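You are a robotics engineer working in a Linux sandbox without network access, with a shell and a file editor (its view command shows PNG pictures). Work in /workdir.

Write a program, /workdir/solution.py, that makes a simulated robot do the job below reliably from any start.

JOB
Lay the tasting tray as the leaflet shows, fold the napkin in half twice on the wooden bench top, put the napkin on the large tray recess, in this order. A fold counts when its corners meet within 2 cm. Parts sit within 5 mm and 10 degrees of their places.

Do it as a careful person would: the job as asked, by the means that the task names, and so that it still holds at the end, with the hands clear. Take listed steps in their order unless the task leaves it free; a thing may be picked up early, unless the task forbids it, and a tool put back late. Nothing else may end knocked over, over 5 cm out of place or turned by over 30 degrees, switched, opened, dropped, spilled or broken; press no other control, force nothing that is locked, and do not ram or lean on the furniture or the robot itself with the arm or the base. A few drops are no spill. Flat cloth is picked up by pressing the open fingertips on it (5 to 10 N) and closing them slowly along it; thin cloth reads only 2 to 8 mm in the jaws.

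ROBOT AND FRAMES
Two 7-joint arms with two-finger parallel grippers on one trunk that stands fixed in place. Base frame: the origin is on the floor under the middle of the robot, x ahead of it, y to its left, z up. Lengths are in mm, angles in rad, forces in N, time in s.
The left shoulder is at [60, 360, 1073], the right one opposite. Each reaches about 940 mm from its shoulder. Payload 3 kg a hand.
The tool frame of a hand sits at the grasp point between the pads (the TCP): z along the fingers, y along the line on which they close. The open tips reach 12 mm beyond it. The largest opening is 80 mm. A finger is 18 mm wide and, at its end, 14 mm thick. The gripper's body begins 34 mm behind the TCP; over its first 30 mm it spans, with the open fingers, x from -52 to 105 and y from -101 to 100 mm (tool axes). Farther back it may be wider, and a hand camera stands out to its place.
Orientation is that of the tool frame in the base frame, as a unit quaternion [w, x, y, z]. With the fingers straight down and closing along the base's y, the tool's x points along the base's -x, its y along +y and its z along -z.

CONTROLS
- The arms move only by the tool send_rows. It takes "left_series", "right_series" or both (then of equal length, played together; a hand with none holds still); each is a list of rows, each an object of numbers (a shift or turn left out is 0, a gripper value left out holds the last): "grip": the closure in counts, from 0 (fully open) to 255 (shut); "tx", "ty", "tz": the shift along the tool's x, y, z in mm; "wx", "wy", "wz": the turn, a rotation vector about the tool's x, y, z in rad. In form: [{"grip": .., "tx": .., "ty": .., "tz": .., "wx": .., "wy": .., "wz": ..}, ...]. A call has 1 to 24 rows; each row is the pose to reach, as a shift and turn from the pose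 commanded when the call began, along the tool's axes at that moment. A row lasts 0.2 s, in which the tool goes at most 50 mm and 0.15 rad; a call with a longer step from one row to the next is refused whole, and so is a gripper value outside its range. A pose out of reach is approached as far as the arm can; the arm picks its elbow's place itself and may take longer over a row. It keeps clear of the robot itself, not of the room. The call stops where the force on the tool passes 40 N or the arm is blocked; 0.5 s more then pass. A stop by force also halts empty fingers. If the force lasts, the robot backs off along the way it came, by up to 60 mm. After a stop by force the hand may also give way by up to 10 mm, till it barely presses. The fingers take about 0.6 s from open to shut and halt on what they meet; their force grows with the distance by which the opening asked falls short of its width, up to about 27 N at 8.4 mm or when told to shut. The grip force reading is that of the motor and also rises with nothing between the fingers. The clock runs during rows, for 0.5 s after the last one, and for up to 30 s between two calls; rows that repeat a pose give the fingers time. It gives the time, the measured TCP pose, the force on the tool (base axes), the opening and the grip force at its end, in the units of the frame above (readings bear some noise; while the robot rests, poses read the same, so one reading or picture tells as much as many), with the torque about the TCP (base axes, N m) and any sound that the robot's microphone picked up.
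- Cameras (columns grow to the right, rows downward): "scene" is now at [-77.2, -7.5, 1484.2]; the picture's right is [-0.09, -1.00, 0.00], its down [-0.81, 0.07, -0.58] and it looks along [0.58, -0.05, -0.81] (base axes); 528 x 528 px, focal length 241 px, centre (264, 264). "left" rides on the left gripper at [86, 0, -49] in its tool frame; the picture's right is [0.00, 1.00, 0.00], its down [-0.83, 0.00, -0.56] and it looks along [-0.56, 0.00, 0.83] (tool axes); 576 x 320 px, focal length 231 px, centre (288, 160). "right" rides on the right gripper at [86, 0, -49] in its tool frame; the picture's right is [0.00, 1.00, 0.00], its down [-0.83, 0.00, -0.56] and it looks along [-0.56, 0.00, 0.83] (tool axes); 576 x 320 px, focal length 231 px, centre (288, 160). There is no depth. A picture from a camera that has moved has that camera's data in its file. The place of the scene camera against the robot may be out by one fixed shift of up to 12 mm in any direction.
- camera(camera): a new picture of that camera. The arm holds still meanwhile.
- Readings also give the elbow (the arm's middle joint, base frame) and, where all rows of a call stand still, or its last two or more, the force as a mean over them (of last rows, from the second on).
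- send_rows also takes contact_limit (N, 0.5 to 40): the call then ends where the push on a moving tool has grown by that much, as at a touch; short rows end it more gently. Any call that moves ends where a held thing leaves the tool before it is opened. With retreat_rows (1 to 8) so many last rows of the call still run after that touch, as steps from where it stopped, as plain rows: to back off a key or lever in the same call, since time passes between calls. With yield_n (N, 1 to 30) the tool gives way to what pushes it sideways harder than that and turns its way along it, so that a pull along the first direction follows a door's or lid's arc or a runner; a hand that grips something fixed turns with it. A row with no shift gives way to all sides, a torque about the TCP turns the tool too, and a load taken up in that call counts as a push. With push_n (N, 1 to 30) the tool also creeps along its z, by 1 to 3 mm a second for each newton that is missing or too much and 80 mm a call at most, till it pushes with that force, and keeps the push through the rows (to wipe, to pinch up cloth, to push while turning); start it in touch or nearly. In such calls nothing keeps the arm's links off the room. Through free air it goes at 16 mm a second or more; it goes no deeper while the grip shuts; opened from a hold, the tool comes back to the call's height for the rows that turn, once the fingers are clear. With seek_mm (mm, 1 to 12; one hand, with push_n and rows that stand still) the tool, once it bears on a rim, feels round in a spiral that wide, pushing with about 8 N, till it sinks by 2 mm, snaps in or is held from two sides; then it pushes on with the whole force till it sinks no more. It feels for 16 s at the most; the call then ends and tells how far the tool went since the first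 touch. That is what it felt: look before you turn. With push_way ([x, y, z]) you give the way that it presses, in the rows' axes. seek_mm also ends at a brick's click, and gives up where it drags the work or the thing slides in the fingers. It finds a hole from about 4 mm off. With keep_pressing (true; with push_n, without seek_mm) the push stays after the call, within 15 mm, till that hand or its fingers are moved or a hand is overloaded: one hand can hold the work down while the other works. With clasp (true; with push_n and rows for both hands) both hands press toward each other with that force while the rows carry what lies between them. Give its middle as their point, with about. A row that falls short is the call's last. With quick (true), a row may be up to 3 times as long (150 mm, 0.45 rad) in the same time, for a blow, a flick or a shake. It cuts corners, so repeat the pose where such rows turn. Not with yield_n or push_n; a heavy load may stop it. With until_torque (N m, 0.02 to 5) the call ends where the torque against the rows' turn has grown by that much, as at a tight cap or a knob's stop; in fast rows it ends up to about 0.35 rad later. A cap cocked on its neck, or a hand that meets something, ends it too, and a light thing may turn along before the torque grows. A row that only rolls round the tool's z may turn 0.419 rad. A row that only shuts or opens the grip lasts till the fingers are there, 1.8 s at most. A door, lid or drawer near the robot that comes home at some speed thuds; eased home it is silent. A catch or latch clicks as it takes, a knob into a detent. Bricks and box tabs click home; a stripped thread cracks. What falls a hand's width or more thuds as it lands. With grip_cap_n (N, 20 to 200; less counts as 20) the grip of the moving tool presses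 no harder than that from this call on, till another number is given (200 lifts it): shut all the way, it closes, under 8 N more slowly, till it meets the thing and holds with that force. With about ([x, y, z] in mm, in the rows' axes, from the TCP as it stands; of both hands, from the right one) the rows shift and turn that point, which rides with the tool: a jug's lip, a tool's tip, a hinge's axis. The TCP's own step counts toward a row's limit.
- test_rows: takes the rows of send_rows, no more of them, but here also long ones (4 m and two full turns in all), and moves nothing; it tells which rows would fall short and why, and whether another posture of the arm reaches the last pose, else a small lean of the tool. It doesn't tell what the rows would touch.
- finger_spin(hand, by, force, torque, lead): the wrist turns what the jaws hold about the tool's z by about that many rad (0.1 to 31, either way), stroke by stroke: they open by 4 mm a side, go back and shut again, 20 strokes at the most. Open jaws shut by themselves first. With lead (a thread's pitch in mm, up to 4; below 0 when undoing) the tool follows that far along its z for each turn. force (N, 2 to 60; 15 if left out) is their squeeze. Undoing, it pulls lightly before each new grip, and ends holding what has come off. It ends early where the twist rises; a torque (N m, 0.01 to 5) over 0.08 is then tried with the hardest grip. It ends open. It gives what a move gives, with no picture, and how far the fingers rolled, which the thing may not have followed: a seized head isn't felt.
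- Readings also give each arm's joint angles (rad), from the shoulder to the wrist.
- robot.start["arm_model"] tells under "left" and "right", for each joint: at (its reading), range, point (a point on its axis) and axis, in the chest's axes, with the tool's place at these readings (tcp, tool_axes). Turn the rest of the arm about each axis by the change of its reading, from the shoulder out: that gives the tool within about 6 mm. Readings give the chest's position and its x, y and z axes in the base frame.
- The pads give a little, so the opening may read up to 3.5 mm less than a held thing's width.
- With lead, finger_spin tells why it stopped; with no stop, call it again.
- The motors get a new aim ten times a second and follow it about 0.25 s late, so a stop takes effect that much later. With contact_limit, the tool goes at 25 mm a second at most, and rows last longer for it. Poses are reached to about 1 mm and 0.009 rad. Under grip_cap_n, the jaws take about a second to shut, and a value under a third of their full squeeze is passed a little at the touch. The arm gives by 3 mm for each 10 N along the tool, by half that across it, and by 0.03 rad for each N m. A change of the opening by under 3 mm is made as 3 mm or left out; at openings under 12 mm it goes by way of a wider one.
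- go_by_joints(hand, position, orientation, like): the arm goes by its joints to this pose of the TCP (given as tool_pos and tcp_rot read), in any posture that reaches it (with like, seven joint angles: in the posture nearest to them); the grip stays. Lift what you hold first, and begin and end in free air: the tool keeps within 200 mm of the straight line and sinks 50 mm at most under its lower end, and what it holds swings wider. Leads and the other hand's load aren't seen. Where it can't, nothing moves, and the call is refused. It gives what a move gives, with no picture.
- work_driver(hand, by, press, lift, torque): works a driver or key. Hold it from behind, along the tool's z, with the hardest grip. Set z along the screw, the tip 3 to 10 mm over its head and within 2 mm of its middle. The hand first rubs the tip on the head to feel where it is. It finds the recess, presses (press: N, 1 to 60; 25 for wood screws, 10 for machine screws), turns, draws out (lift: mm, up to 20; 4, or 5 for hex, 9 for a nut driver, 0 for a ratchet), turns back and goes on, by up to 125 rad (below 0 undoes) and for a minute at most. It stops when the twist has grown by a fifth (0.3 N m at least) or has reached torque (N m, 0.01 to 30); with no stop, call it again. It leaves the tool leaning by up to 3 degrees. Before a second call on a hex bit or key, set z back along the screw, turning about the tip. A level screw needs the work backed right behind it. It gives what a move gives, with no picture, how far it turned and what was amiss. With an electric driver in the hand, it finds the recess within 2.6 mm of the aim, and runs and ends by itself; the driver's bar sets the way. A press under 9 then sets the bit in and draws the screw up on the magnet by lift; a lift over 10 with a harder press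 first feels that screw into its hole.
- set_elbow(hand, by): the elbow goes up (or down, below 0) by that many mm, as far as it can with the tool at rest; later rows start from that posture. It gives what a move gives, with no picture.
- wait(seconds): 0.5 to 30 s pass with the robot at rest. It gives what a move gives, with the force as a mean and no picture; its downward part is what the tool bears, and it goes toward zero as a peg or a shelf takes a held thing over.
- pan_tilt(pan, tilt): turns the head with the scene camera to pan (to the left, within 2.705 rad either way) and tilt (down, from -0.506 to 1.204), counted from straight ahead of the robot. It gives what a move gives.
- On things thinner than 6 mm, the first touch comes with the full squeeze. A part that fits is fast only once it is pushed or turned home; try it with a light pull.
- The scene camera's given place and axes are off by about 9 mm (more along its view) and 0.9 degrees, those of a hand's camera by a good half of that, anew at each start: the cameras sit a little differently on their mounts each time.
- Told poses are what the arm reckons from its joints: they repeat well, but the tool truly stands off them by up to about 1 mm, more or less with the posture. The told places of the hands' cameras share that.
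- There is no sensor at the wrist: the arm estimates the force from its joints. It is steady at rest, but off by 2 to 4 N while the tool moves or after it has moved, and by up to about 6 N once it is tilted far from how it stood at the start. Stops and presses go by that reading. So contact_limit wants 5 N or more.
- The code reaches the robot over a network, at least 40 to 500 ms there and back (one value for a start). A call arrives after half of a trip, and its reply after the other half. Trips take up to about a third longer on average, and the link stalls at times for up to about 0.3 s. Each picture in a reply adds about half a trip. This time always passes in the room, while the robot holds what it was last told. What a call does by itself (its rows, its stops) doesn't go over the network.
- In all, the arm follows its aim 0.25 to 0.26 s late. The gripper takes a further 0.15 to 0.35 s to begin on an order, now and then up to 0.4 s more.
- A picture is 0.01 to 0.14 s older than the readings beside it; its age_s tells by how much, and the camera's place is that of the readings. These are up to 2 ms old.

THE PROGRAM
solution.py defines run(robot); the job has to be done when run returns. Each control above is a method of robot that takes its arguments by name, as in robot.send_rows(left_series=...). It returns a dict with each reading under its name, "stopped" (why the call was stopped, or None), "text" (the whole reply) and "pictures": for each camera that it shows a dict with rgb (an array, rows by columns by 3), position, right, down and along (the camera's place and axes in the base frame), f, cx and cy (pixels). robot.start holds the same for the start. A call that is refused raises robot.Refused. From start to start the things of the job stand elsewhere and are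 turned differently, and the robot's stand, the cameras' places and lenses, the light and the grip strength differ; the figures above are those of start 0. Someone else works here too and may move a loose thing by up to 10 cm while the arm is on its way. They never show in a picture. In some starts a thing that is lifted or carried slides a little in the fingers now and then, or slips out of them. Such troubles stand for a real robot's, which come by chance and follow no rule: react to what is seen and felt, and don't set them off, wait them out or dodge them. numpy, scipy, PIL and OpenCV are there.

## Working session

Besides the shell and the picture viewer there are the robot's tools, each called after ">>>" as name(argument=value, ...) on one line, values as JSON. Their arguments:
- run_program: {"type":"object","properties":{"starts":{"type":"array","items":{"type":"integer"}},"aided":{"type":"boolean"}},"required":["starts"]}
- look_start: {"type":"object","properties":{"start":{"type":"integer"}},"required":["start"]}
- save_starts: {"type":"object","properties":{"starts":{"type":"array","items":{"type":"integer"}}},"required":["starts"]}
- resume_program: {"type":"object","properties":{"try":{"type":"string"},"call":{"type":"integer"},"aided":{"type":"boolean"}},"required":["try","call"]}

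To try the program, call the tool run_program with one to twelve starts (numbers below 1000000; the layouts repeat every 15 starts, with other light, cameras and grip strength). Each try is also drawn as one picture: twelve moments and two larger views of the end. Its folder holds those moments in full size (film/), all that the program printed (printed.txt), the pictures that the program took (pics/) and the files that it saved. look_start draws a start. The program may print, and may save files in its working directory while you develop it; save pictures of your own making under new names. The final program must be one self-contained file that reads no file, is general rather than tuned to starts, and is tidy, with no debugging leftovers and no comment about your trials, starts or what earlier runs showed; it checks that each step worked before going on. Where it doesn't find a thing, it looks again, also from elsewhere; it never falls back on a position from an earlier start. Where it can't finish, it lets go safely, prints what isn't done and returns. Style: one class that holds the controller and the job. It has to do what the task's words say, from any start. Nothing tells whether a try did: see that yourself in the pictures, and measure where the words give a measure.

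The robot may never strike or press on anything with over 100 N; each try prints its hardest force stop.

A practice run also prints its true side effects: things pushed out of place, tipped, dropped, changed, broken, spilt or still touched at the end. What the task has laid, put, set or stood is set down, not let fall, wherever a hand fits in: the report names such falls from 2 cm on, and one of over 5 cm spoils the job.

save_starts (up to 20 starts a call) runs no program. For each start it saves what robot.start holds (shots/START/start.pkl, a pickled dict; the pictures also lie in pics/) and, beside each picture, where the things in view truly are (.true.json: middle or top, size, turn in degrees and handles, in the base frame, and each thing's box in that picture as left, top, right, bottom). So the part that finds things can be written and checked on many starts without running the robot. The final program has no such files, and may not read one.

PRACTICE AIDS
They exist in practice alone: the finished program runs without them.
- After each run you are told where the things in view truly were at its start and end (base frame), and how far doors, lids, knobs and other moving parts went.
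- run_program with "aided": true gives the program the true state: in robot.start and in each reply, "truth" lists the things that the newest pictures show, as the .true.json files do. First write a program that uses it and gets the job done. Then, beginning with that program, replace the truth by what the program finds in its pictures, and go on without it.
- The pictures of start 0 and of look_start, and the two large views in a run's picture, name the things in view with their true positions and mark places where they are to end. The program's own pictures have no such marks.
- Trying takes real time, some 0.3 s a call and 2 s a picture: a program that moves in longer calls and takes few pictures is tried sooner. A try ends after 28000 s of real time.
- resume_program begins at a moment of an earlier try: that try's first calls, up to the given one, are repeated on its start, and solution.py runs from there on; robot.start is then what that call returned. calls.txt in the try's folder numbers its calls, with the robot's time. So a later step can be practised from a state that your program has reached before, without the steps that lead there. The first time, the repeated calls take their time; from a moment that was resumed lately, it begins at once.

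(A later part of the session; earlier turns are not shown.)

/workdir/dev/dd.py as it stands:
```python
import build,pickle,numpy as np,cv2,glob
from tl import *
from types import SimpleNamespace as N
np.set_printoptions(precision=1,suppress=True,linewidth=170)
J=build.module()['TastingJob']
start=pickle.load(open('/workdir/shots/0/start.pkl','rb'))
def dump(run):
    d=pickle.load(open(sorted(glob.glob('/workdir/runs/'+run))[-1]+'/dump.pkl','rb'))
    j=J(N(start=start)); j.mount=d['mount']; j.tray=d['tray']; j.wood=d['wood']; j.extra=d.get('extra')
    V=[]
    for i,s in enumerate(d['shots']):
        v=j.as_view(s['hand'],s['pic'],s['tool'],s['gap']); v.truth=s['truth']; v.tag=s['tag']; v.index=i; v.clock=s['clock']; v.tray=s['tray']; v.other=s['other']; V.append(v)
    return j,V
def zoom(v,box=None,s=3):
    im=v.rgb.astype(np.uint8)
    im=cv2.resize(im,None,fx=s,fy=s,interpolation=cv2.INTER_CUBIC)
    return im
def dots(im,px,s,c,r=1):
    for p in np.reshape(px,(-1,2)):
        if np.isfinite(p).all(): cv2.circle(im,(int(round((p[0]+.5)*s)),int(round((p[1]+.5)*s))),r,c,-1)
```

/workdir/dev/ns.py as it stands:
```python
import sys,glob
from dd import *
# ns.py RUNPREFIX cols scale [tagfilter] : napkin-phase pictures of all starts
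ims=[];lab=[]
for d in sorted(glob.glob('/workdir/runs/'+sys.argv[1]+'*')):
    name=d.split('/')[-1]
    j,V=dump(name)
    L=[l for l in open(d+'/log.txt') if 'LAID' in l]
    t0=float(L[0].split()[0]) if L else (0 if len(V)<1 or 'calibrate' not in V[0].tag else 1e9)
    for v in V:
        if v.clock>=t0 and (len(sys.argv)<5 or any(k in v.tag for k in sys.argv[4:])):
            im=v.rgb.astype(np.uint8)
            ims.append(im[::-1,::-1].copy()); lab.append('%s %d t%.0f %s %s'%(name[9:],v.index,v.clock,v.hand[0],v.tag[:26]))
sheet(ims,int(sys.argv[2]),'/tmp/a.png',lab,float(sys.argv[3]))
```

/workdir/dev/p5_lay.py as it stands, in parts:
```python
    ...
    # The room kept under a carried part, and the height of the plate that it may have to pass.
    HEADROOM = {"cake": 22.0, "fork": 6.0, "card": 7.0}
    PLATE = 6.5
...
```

View /tmp/a.png

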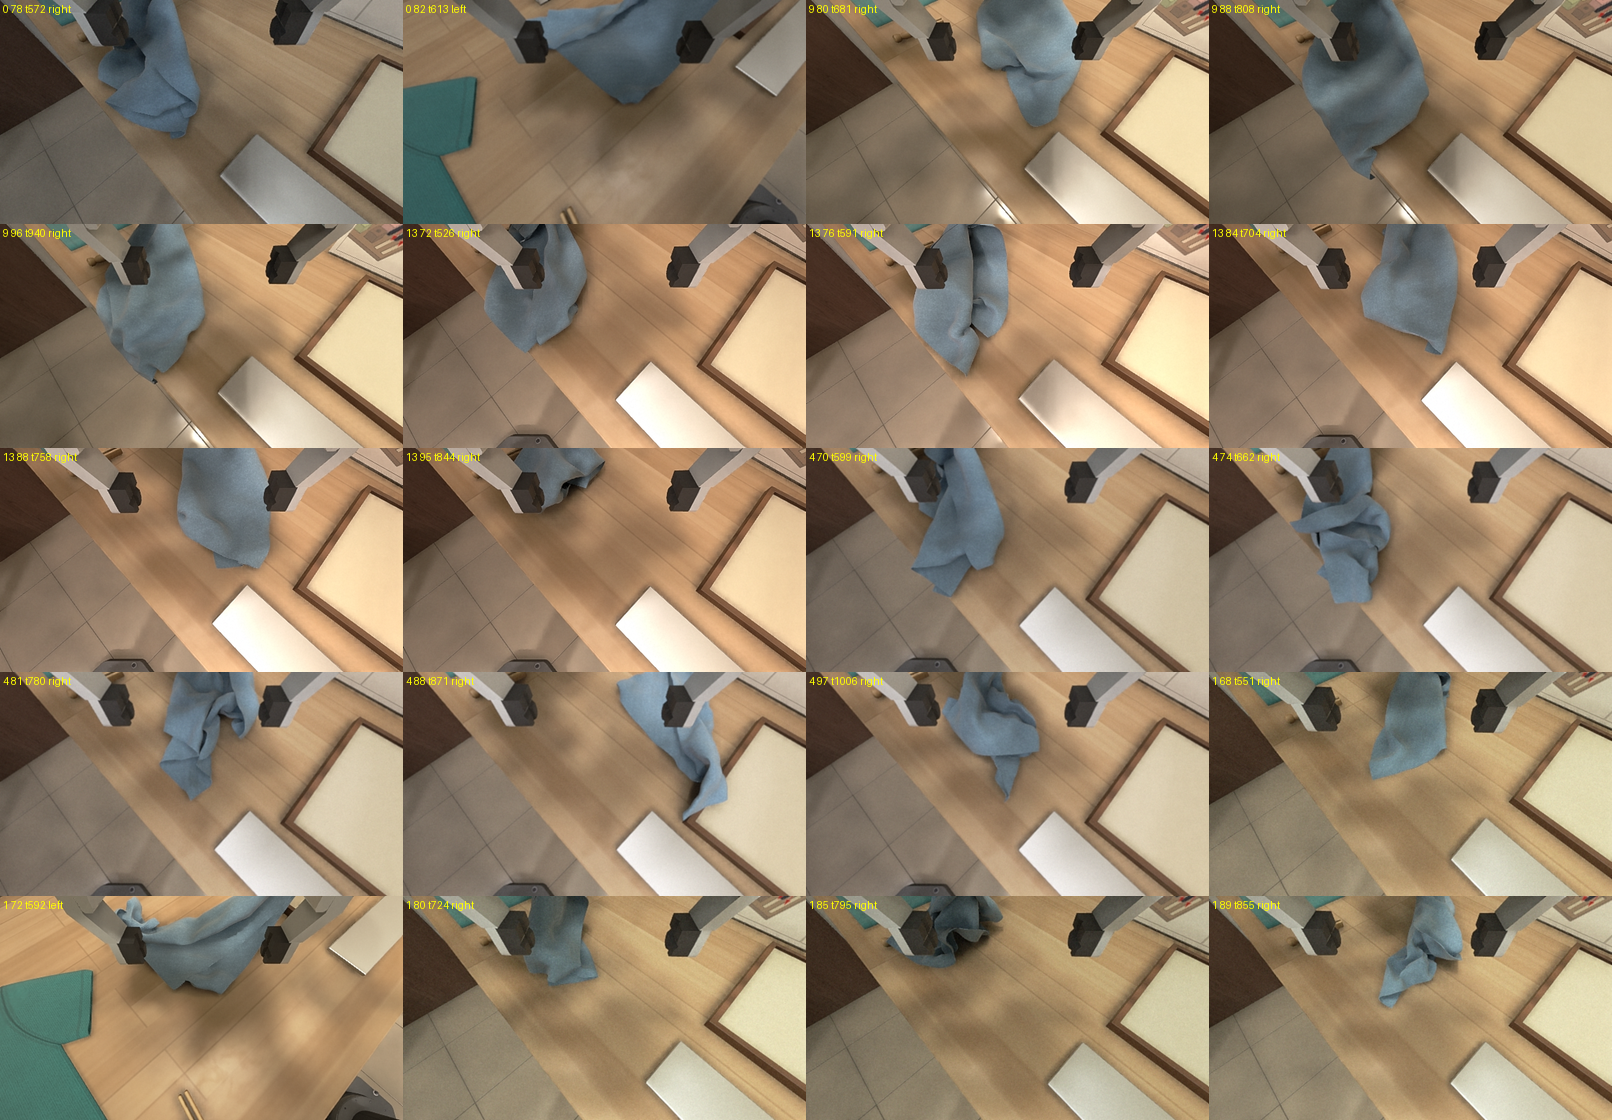

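```bash
cd /workdir/dev; sed -i 's/"fork": 6.0, "card": 7.0}/"fork": 15.0, "card": 7.0}/' p5_lay.py; python3 ns.py 020_start0 4 0.7; sed -n '/LAID/,$p' ../runs/020_start0/log.txt | grep -E "shot|corner" | cut -c1-170
```

```text
530    shot 75 left survey_napkin/spread_napkin [[816, 341, 741], [766, 268, 741], [832, 112, 741], [938, 290, 741]] 0.35
530 corner [815.1 370.1] -116 open 92 blunt 1 True True
530 corner [757.1 289.4] 1 open 193 blunt inf True False
544    shot 76 left pinch/pinch_rim/trail_napkin/spread_napkin [[816, 341, 741], [766, 269, 741], [804, 109, 741], [948, 279, 741]] 0.34
557    shot 77 right lowest_point/lowest_point/trail_napkin [[668, 74, 879], [624, 115, 1001], [585, 148, 1140], [619, 33, 963]] 0.11
572    shot 78 right see_corner/take_two_corners/spread_napkin [[590, 143, 742], [642, 271, 742], [707, 376, 761], [619, 150, 750]] 0.27
572 corner [603.2 135. ] 75 open 94 blunt 1 True True
584    shot 79 right pinch/pinch_rim/take_two_corners/spread_napkin [[608, 150, 747], [642, 270, 741], [708, 376, 761], [610, 153, 741]] 0.25
591    shot 80 left raise_both/take_two_corners/spread_napkin [[523, 223, 1019], [692, 376, 850], [762, 514, 962], [630, 335, 813]] 0.13
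591    shot 81 right raise_both/take_two_corners/spread_napkin [[523, 223, 1019], [692, 377, 850], [762, 514, 962], [630, 335, 813]] 0.13
613    shot 82 left see_corner/take_two_corners/spread_napkin [[724, 42, 843], [834, 236, 741], [964, 283, 768], [742, 230, 741]] 0.38
613 corner [740.3 241.7] -42 open 104 blunt 8 True False
626    shot 83 left pinch/pinch_rim/take_two_corners/spread_napkin [[723, 42, 843], [826, 234, 741], [956, 286, 769], [747, 249, 758]] 0.36
659    shot 84 left survey_napkin/spread_napkin [[578, 208, 743], [596, 194, 742], [776, 401, 741], [743, 444, 741]] 0.33
659 corner [741.8 449.2] -87 open 87 blunt 3 True True
659 corner [535.1 221.5] 0 open 96 blunt 3 True True
663    shot 85 left see_corner/first_fold [[578, 208, 743], [596, 194, 742], [776, 401, 741], [743, 444, 741]] 0.33
663 corner [737.  448.5] -85 open 86 blunt 5 True True
668    shot 86 right see_corner/first_fold [[578, 208, 743], [596, 194, 742], [776, 401, 741], [743, 444, 741]] 0.33
668 corner [538.5 224.4] -1 open 99 blunt 1 True True
679    shot 87 left pinch/pinch_rim/first_fold [[580, 212, 743], [596, 194, 742], [764, 406, 741], [744, 438, 751]] 0.31
692    shot 88 right pinch/pinch_rim/first_fold [[581, 223, 744], [594, 203, 742], [764, 406, 741], [743, 438, 751]] 0.29
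698    shot 89 left raise_both/draw_out/first_fold [[597, 209, 1025], [562, 196, 803], [734, 420, 758], [761, 419, 1042]] 0.16
698    shot 90 right raise_both/draw_out/first_fold [[597, 209, 1025], [563, 195, 803], [733, 420, 758], [761, 419, 1042]] 0.16
708    shot 91 left first_fold [[671, 141, 791], [623, 129, 741], [768, 379, 758], [836, 353, 802]] 0.46
708 corner [760.9 376.8] -71 open 95 blunt 5 True True
708    shot 92 right first_fold [[671, 141, 791], [623, 129, 741], [768, 379, 758], [836, 353, 802]] 0.46
708 corner [617.4 133.1] 12 open 100 blunt 7 True False
729    shot 93 left survey_napkin [[651, 128, 753], [623, 128, 741], [763, 384, 742], [768, 372, 747]] 0.44
```

View /tmp/a.png

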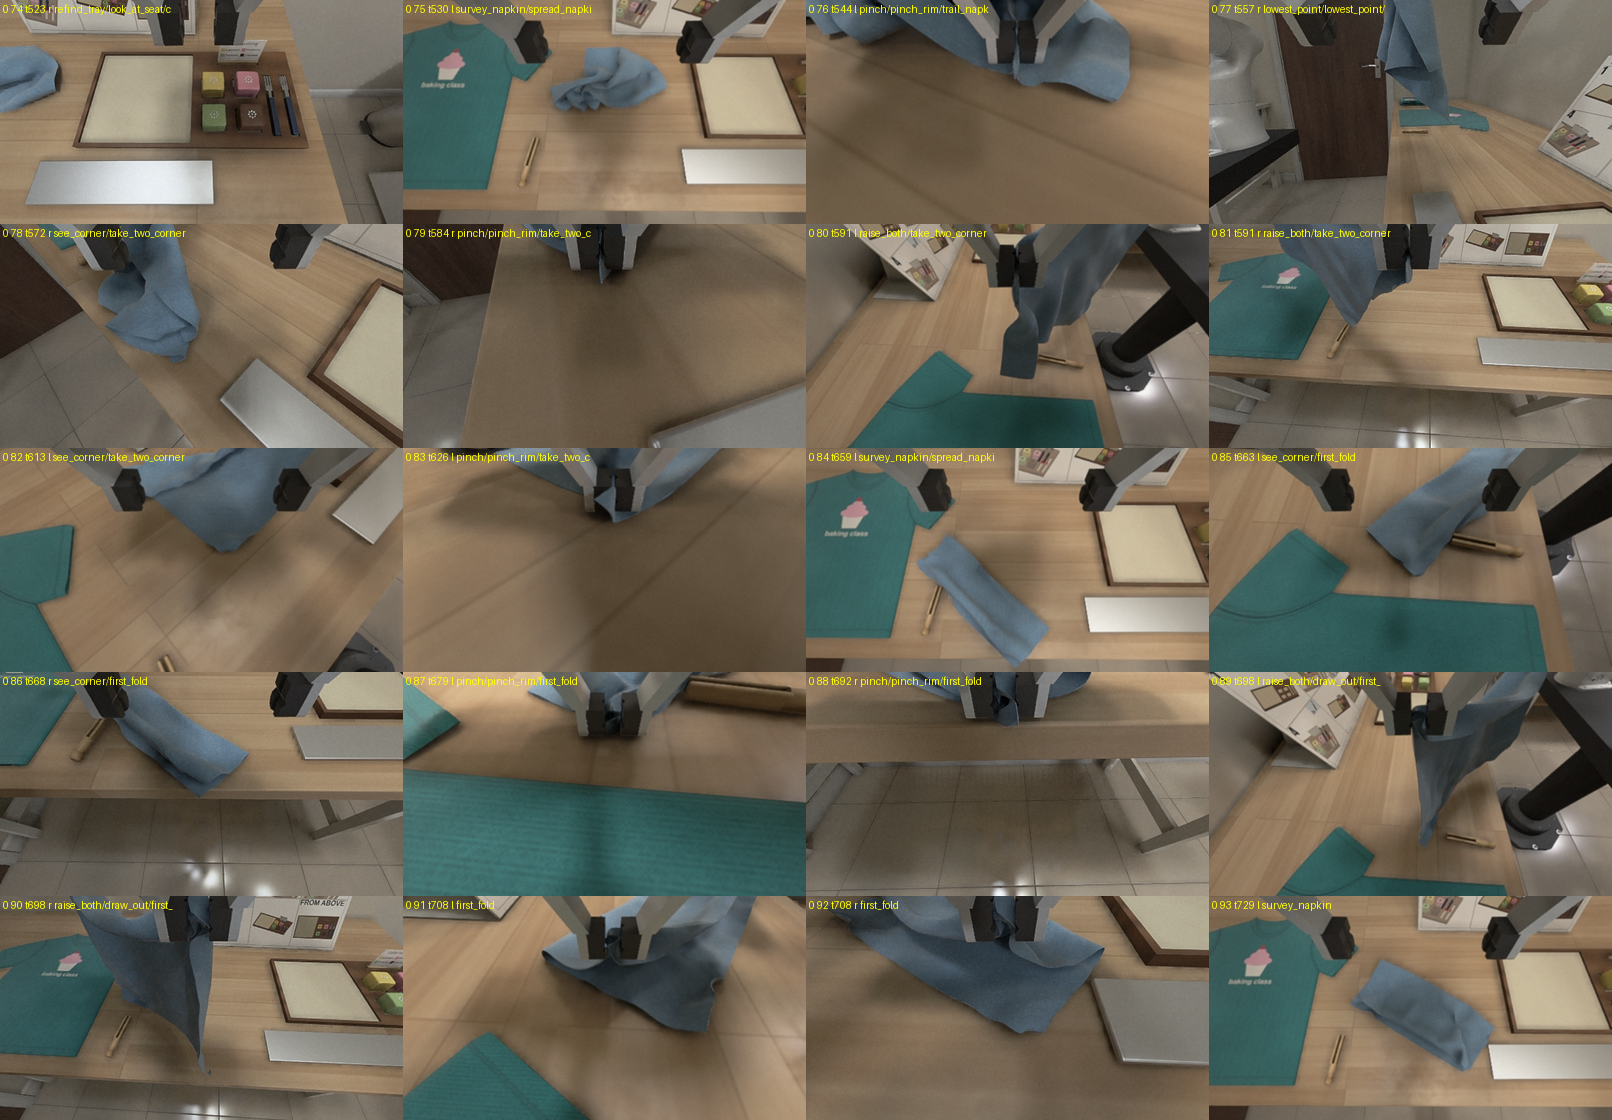

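```bash
cd /workdir; ls dev; wc -l dev/p*.py
```

```text
base0.py
build.py
cal.pkl
data.py
dd.py
e_1.py
e_2.py
e_3.py
e_4.py
e_5.py
e_6.py
e_cloth.py
e_collect.py
e_lay.py
e_log.py
hh.py
lg.sh
nl.sh
ns.py
p0_head.py
p1_motion.py
p2_vision.py
p3_tray.py
p4_parts.py
p5_lay.py
p6_cloth.py
p7_fold.py
rb.py
seq.py
show.py
t_card.py
t_choc.py
t_col.py
t_heap.py
t_hold.py
t_hold2.py
t_hold3.py
t_ik.py
t_lane.py
t_like.py
t_pad.py
t_parts.py
t_route.py
t_shape.py
t_track.py
t_tray.py
t_tray2.py
tl.py
z.py
zz.py
   38 dev/p0_head.py
  204 dev/p1_motion.py
   98 dev/p2_vision.py
  114 dev/p3_tray.py
  286 dev/p4_parts.py
  583 dev/p5_lay.py
  156 dev/p6_cloth.py
  179 dev/p7_fold.py
 1658 total
```

```bash
cd /workdir/dev; cat p0_head.py p1_motion.py
```

```text
"""Lays the tasting tray, spreads and folds the napkin, and puts it in the large recess.

Lengths are in mm and angles in degrees, in the robot's base frame unless said otherwise.
"""
import itertools
from types import SimpleNamespace as Record

import cv2
import numpy as np
from scipy import ndimage
from scipy.optimize import least_squares
from scipy.spatial import cKDTree
from scipy.spatial.transform import Rotation


class TastingJob:
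    """The controller of both arms, what the cameras find, and the steps of the job."""

    class Trouble(Exception):
        """A step did not go as planned."""

    HANDS = ("left", "right")
    UP = np.array([0.0, 0.0, 1.0])
    CAMERA_IN_TOOL = np.array([86.0, 0.0, -49.0])
    TIP = 12.0
    EASY_POSTURE = np.array([0.0, 0.2, 0.0, 1.9, 0.0, 1.1, 0.0])

    def __init__(self, robot):
        self.robot = robot
        self.state = robot.start
        self.model = robot.start["arm_model"]
        self.mount = {hand: np.zeros(6) for hand in self.HANDS}
        self.wood = {}
        self.tray = None
        self.loose = {}
        self.laid = {}
        self.lane = None

    # ------------------------------------------------------------------ geometry

    @staticmethod
    def turn(axis, degrees):
        """The rotation matrix about an axis, given as a letter or a vector."""
        axis = np.eye(3)["xyz".index(axis)] if isinstance(axis, str) else np.asarray(axis, float)
        return cv2.Rodrigues(axis / np.linalg.norm(axis) * np.radians(degrees))[0]

    @classmethod
    def facing(cls, yaw=0.0, pitch=0.0, roll=0.0):
        """A tool orientation. At zero the fingers point down and the camera is on the robot's side;
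        pitch swings the fingers away from the camera, roll swings them along the closing line."""
        return cls.turn("z", yaw) @ cls.turn("y", -pitch) @ cls.turn("x", roll) @ np.diag([-1.0, 1.0, -1.0])

    @staticmethod
    def unit(vector):
        vector = np.asarray(vector, float)
        return vector / np.maximum(np.linalg.norm(vector, axis=-1, keepdims=True), 1e-9)

    @staticmethod
    def wrap(degrees, period=360.0):
        return (degrees + period / 2) % period - period / 2

    @staticmethod
    def heading(vector):
        return float(np.degrees(np.arctan2(vector[1], vector[0])))

    # ------------------------------------------------------------------ kinematics

    def forward(self, hand, angles):
        """The tool's pose at these joint angles, and a point and the axis of each joint."""
        arm = self.model[hand]
        rot, shift = np.eye(3), np.array(self.state["chest position"], float)
        points, axes = np.zeros((7, 3)), np.zeros((7, 3))
        for i in range(7):
            point, axis = np.array(arm["point"][i]), np.array(arm["axis"][i])
            points[i], axes[i] = rot @ point + shift, rot @ axis
            rot = rot @ cv2.Rodrigues(axis * (angles[i] - arm["at"][i]))[0]
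            shift = points[i] - rot @ point
        return rot @ np.array(arm["tcp"]) + shift, rot @ np.array(arm["tool_axes"]).T, points, axes

    def posture(self, hand, place, rot, seed=None):
        """Joint angles with the elbow up that reach a pose well inside the limits, or None."""
        low, high = np.array(self.model[hand]["range"]).T + np.array([[0.1], [-0.1]])
        low[3] = 0.62
        if seed is None:
            starts = [np.r_[self.EASY_POSTURE[:6], wrist] for wrist in np.linspace(low[6], high[6], 7)[1::2]]
            starts.sort(key=lambda q: -np.trace(self.forward(hand, q)[1].T @ rot))
        else:
            starts = [np.array(seed, float)]
        pull = np.array([0.0, 0.0, 1.0, 0.0, 0.5, 0.0, 0.0])
        for angles in starts[:2]:
            for step in range(60):
                here, frame, points, axes = self.forward(hand, angles)
                error = np.r_[(place - here) / 300, cv2.Rodrigues(rot @ frame.T)[0].ravel()]
                if step > 12 and np.linalg.norm(error) < 0.002:
                    return angles
                jacobian = np.r_[np.cross(axes, here - points).T / 300, axes.T]
                stuck = ((angles <= low) | (angles >= high)) & ((jacobian.T @ error > 0) == (angles >= high))
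                jacobian[:, stuck] = 0
                inverse = jacobian.T @ np.linalg.inv(jacobian @ jacobian.T + 0.002 * np.eye(6))
                change = inverse @ error
                if step < 12:
                    change -= 0.3 * (np.eye(7) - inverse @ jacobian) @ (pull * angles)
                angles = np.clip(angles + change * min(1.0, 0.5 / (np.abs(change).max() + 1e-9)), low, high)
        return None

    # ------------------------------------------------------------------ moving

    def pose(self, hand):
        w, x, y, z = self.state[hand + "_tcp_rot"]
        return np.array(self.state[hand + "_tool_pos"], float), Rotation.from_quat([x, y, z, w]).as_matrix()

    def gap(self, hand):
        return float(self.state[hand + "_finger_gap"])

    def joints(self, hand):
        return np.array(self.state[hand + "_joint angles"], float)

    def call(self, control, **arguments):
        """Runs a control, keeps its readings and tells whether it ran to its end."""
        self.state = getattr(self.robot, control)(**arguments)
        return not self.state["stopped"]

    @staticmethod
    def counts(gap):
        return float(np.clip(255 * (1 - gap / 80), 0, 255))

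    def follow(self, paths, step=38.0, swing=0.12, **options):
        """Takes one or both hands through lists of poses, in step with each other, and tells whether they
        got to the end. A pose is (place, orientation) or (place, orientation, finger gap)."""
        trail = {hand: [] for hand in paths}
        last = {hand: self.pose(hand) for hand in paths}
        for poses in zip(*paths.values()):
            legs = {hand: (np.asarray(pose[0], float) - last[hand][0],
                           Rotation.from_matrix(last[hand][1].T @ pose[1]).as_rotvec())
                    for hand, pose in zip(paths, poses)}
            count = 1 + int(max(max(np.linalg.norm(d) / step, np.linalg.norm(w) / swing) for d, w in legs.values()))
            for hand, pose in zip(paths, poses):
                (place, rot), (shift, spin) = last[hand], legs[hand]
                trail[hand] += [(place + shift * t, rot @ cv2.Rodrigues(spin * t)[0], *pose[2:])
                                for t in np.arange(1, count + 1) / count]
                last[hand] = (np.asarray(pose[0], float), pose[1])
        total = len(next(iter(trail.values())))
        for batch in np.array_split(np.arange(total), -(-total // 22)):
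            series = {}
            for hand in paths:
                place, rot = self.pose(hand)
                rows = []
                for index in batch:
                    there, frame, *gap = trail[hand][index]
                    values = np.r_[rot.T @ (there - place), Rotation.from_matrix(rot.T @ frame).as_rotvec()]
                    rows.append(dict(zip(("tx", "ty", "tz", "wx", "wy", "wz"), values.tolist())))
                    if gap:
                        rows[-1]["grip"] = self.counts(gap[0])
                series[hand + "_series"] = rows
            if not self.call("send_rows", **series, **options):
                return False
            for hand in paths:
                (place, rot), (there, frame, *_) = self.pose(hand), trail[hand][batch[-1]]
                if np.linalg.norm(there - place) > 10 or Rotation.from_matrix(rot.T @ frame).magnitude() > 0.1:
                    return False
        return True

    def line(self, hand, place, rot=None, **options):
        """A straight move; tells whether it ran to its end."""
        return self.follow({hand: [(place, self.pose(hand)[1] if rot is None else rot)]}, **options)

    def settle(self, hand, place, rot, within=0.5):
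        """Takes out what is left of the error after a move."""
        for _ in range(3):
            here, frame = self.pose(hand)
            if np.linalg.norm(place - here) < within and Rotation.from_matrix(frame.T @ rot).magnitude() < 0.007:
                return
            self.line(hand, place, rot, step=10)

    def set_gap(self, hand, gap, rows=1, **options):
        gaps = np.linspace(self.gap(hand), gap, rows + 1)[1:]
        return self.call("send_rows", **{hand + "_series": [{"grip": self.counts(g)} for g in gaps]}, **options)

    def jump(self, hand, place, rot):
        """A move by the joints through free air, into the posture with the elbow up."""
        place = np.asarray(place, float)
        angles = self.posture(hand, place, rot)
        if angles is None:
            return False
        x, y, z, w = Rotation.from_matrix(rot).as_quat().tolist()
        try:
            return self.call("go_by_joints", hand=hand, position=place.tolist(), orientation=[w, x, y, z],
                             like=angles.tolist())
        except self.robot.Refused:
            return False

    def hand_boxes(self, gap):
        """The fingers, body and camera as boxes (low corner, high corner) in the tool's frame."""
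        boxes = [((-52, -101, -140), (45, 101, -34)), ((0, -32, -140), (106, 32, -34))]
        for top, end, thick in ((-6, self.TIP, 14), (-12, -6, 18), (-18, -12, 22), (-34, -18, 30)):
            boxes += [((-10, gap / 2, top), (10, gap / 2 + thick, end)), ((-10, -gap / 2 - thick, top), (10, -gap / 2, end))]
        return np.array(boxes, float)

    def hand_depth(self, rot, gap=80.0, boxes=slice(None)):
        """How far the lowest point of the hand lies below the TCP."""
        low, high = np.moveaxis(self.hand_boxes(gap)[boxes], 1, 0)
        return float(np.maximum(-low * rot[2], -high * rot[2]).sum(1).max())

    def clearance(self, place, rot, gap, points):
        """The least distance from the hand to any of the points; below zero where one is inside it."""
        if len(points) == 0:
            return np.inf
        low, high = np.moveaxis(self.hand_boxes(gap), 1, 0)
        local = ((points - place) @ rot)[:, None]
        outside = np.maximum(low - local, local - high)
        return float((np.linalg.norm(np.maximum(outside, 0), axis=-1) + np.minimum(outside.max(-1), 0)).min())

    def travel(self, hand, place, rot):
        """Takes an empty hand to a pose, passing above all that stands on the bench."""
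        place = np.asarray(place, float)
        if self.posture(hand, place, rot) is None:
            return False
        here, frame = self.pose(hand)
        ceiling = (self.bench if self.tray is not None else place[2] - 300) + 85
        floor = ceiling + max(self.hand_depth(rot), self.hand_depth(frame))
        spin = self.posture(hand, place, rot, self.joints(hand))
        near = (spin is not None and np.linalg.norm(place - here) < 250 and abs(self.joints(hand)[2]) < 0.7
                and np.abs(spin - self.joints(hand)).max() < 1.2)
        floor += 0 if near else 35
        above = [np.r_[point[:2], max(point[2], floor)] for point in (here, place)]
        if near:
            return self.follow({hand: [(above[0], frame), (above[1], rot), (place, rot)]})
        if here[2] < floor - 1:
            self.line(hand, above[0], frame)
        if not self.jump(hand, above[1], rot):
            return False
        return above[1][2] < place[2] + 1 or self.line(hand, place, rot)

    def park(self, hand):
        """Takes a hand out of the other one's way."""
        home = np.array([430.0, 450.0 if hand == "left" else -450.0, 1030.0])
        if np.linalg.norm(self.pose(hand)[0] - home) > 20 and not self.travel(hand, home, self.facing()):
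            self.follow({hand: [(np.r_[self.pose(hand)[0][:2], home[2]], self.pose(hand)[1]), (home, self.facing())]})

    def take_turn(self, hand):
        self.park("right" if hand == "left" else "left")
```

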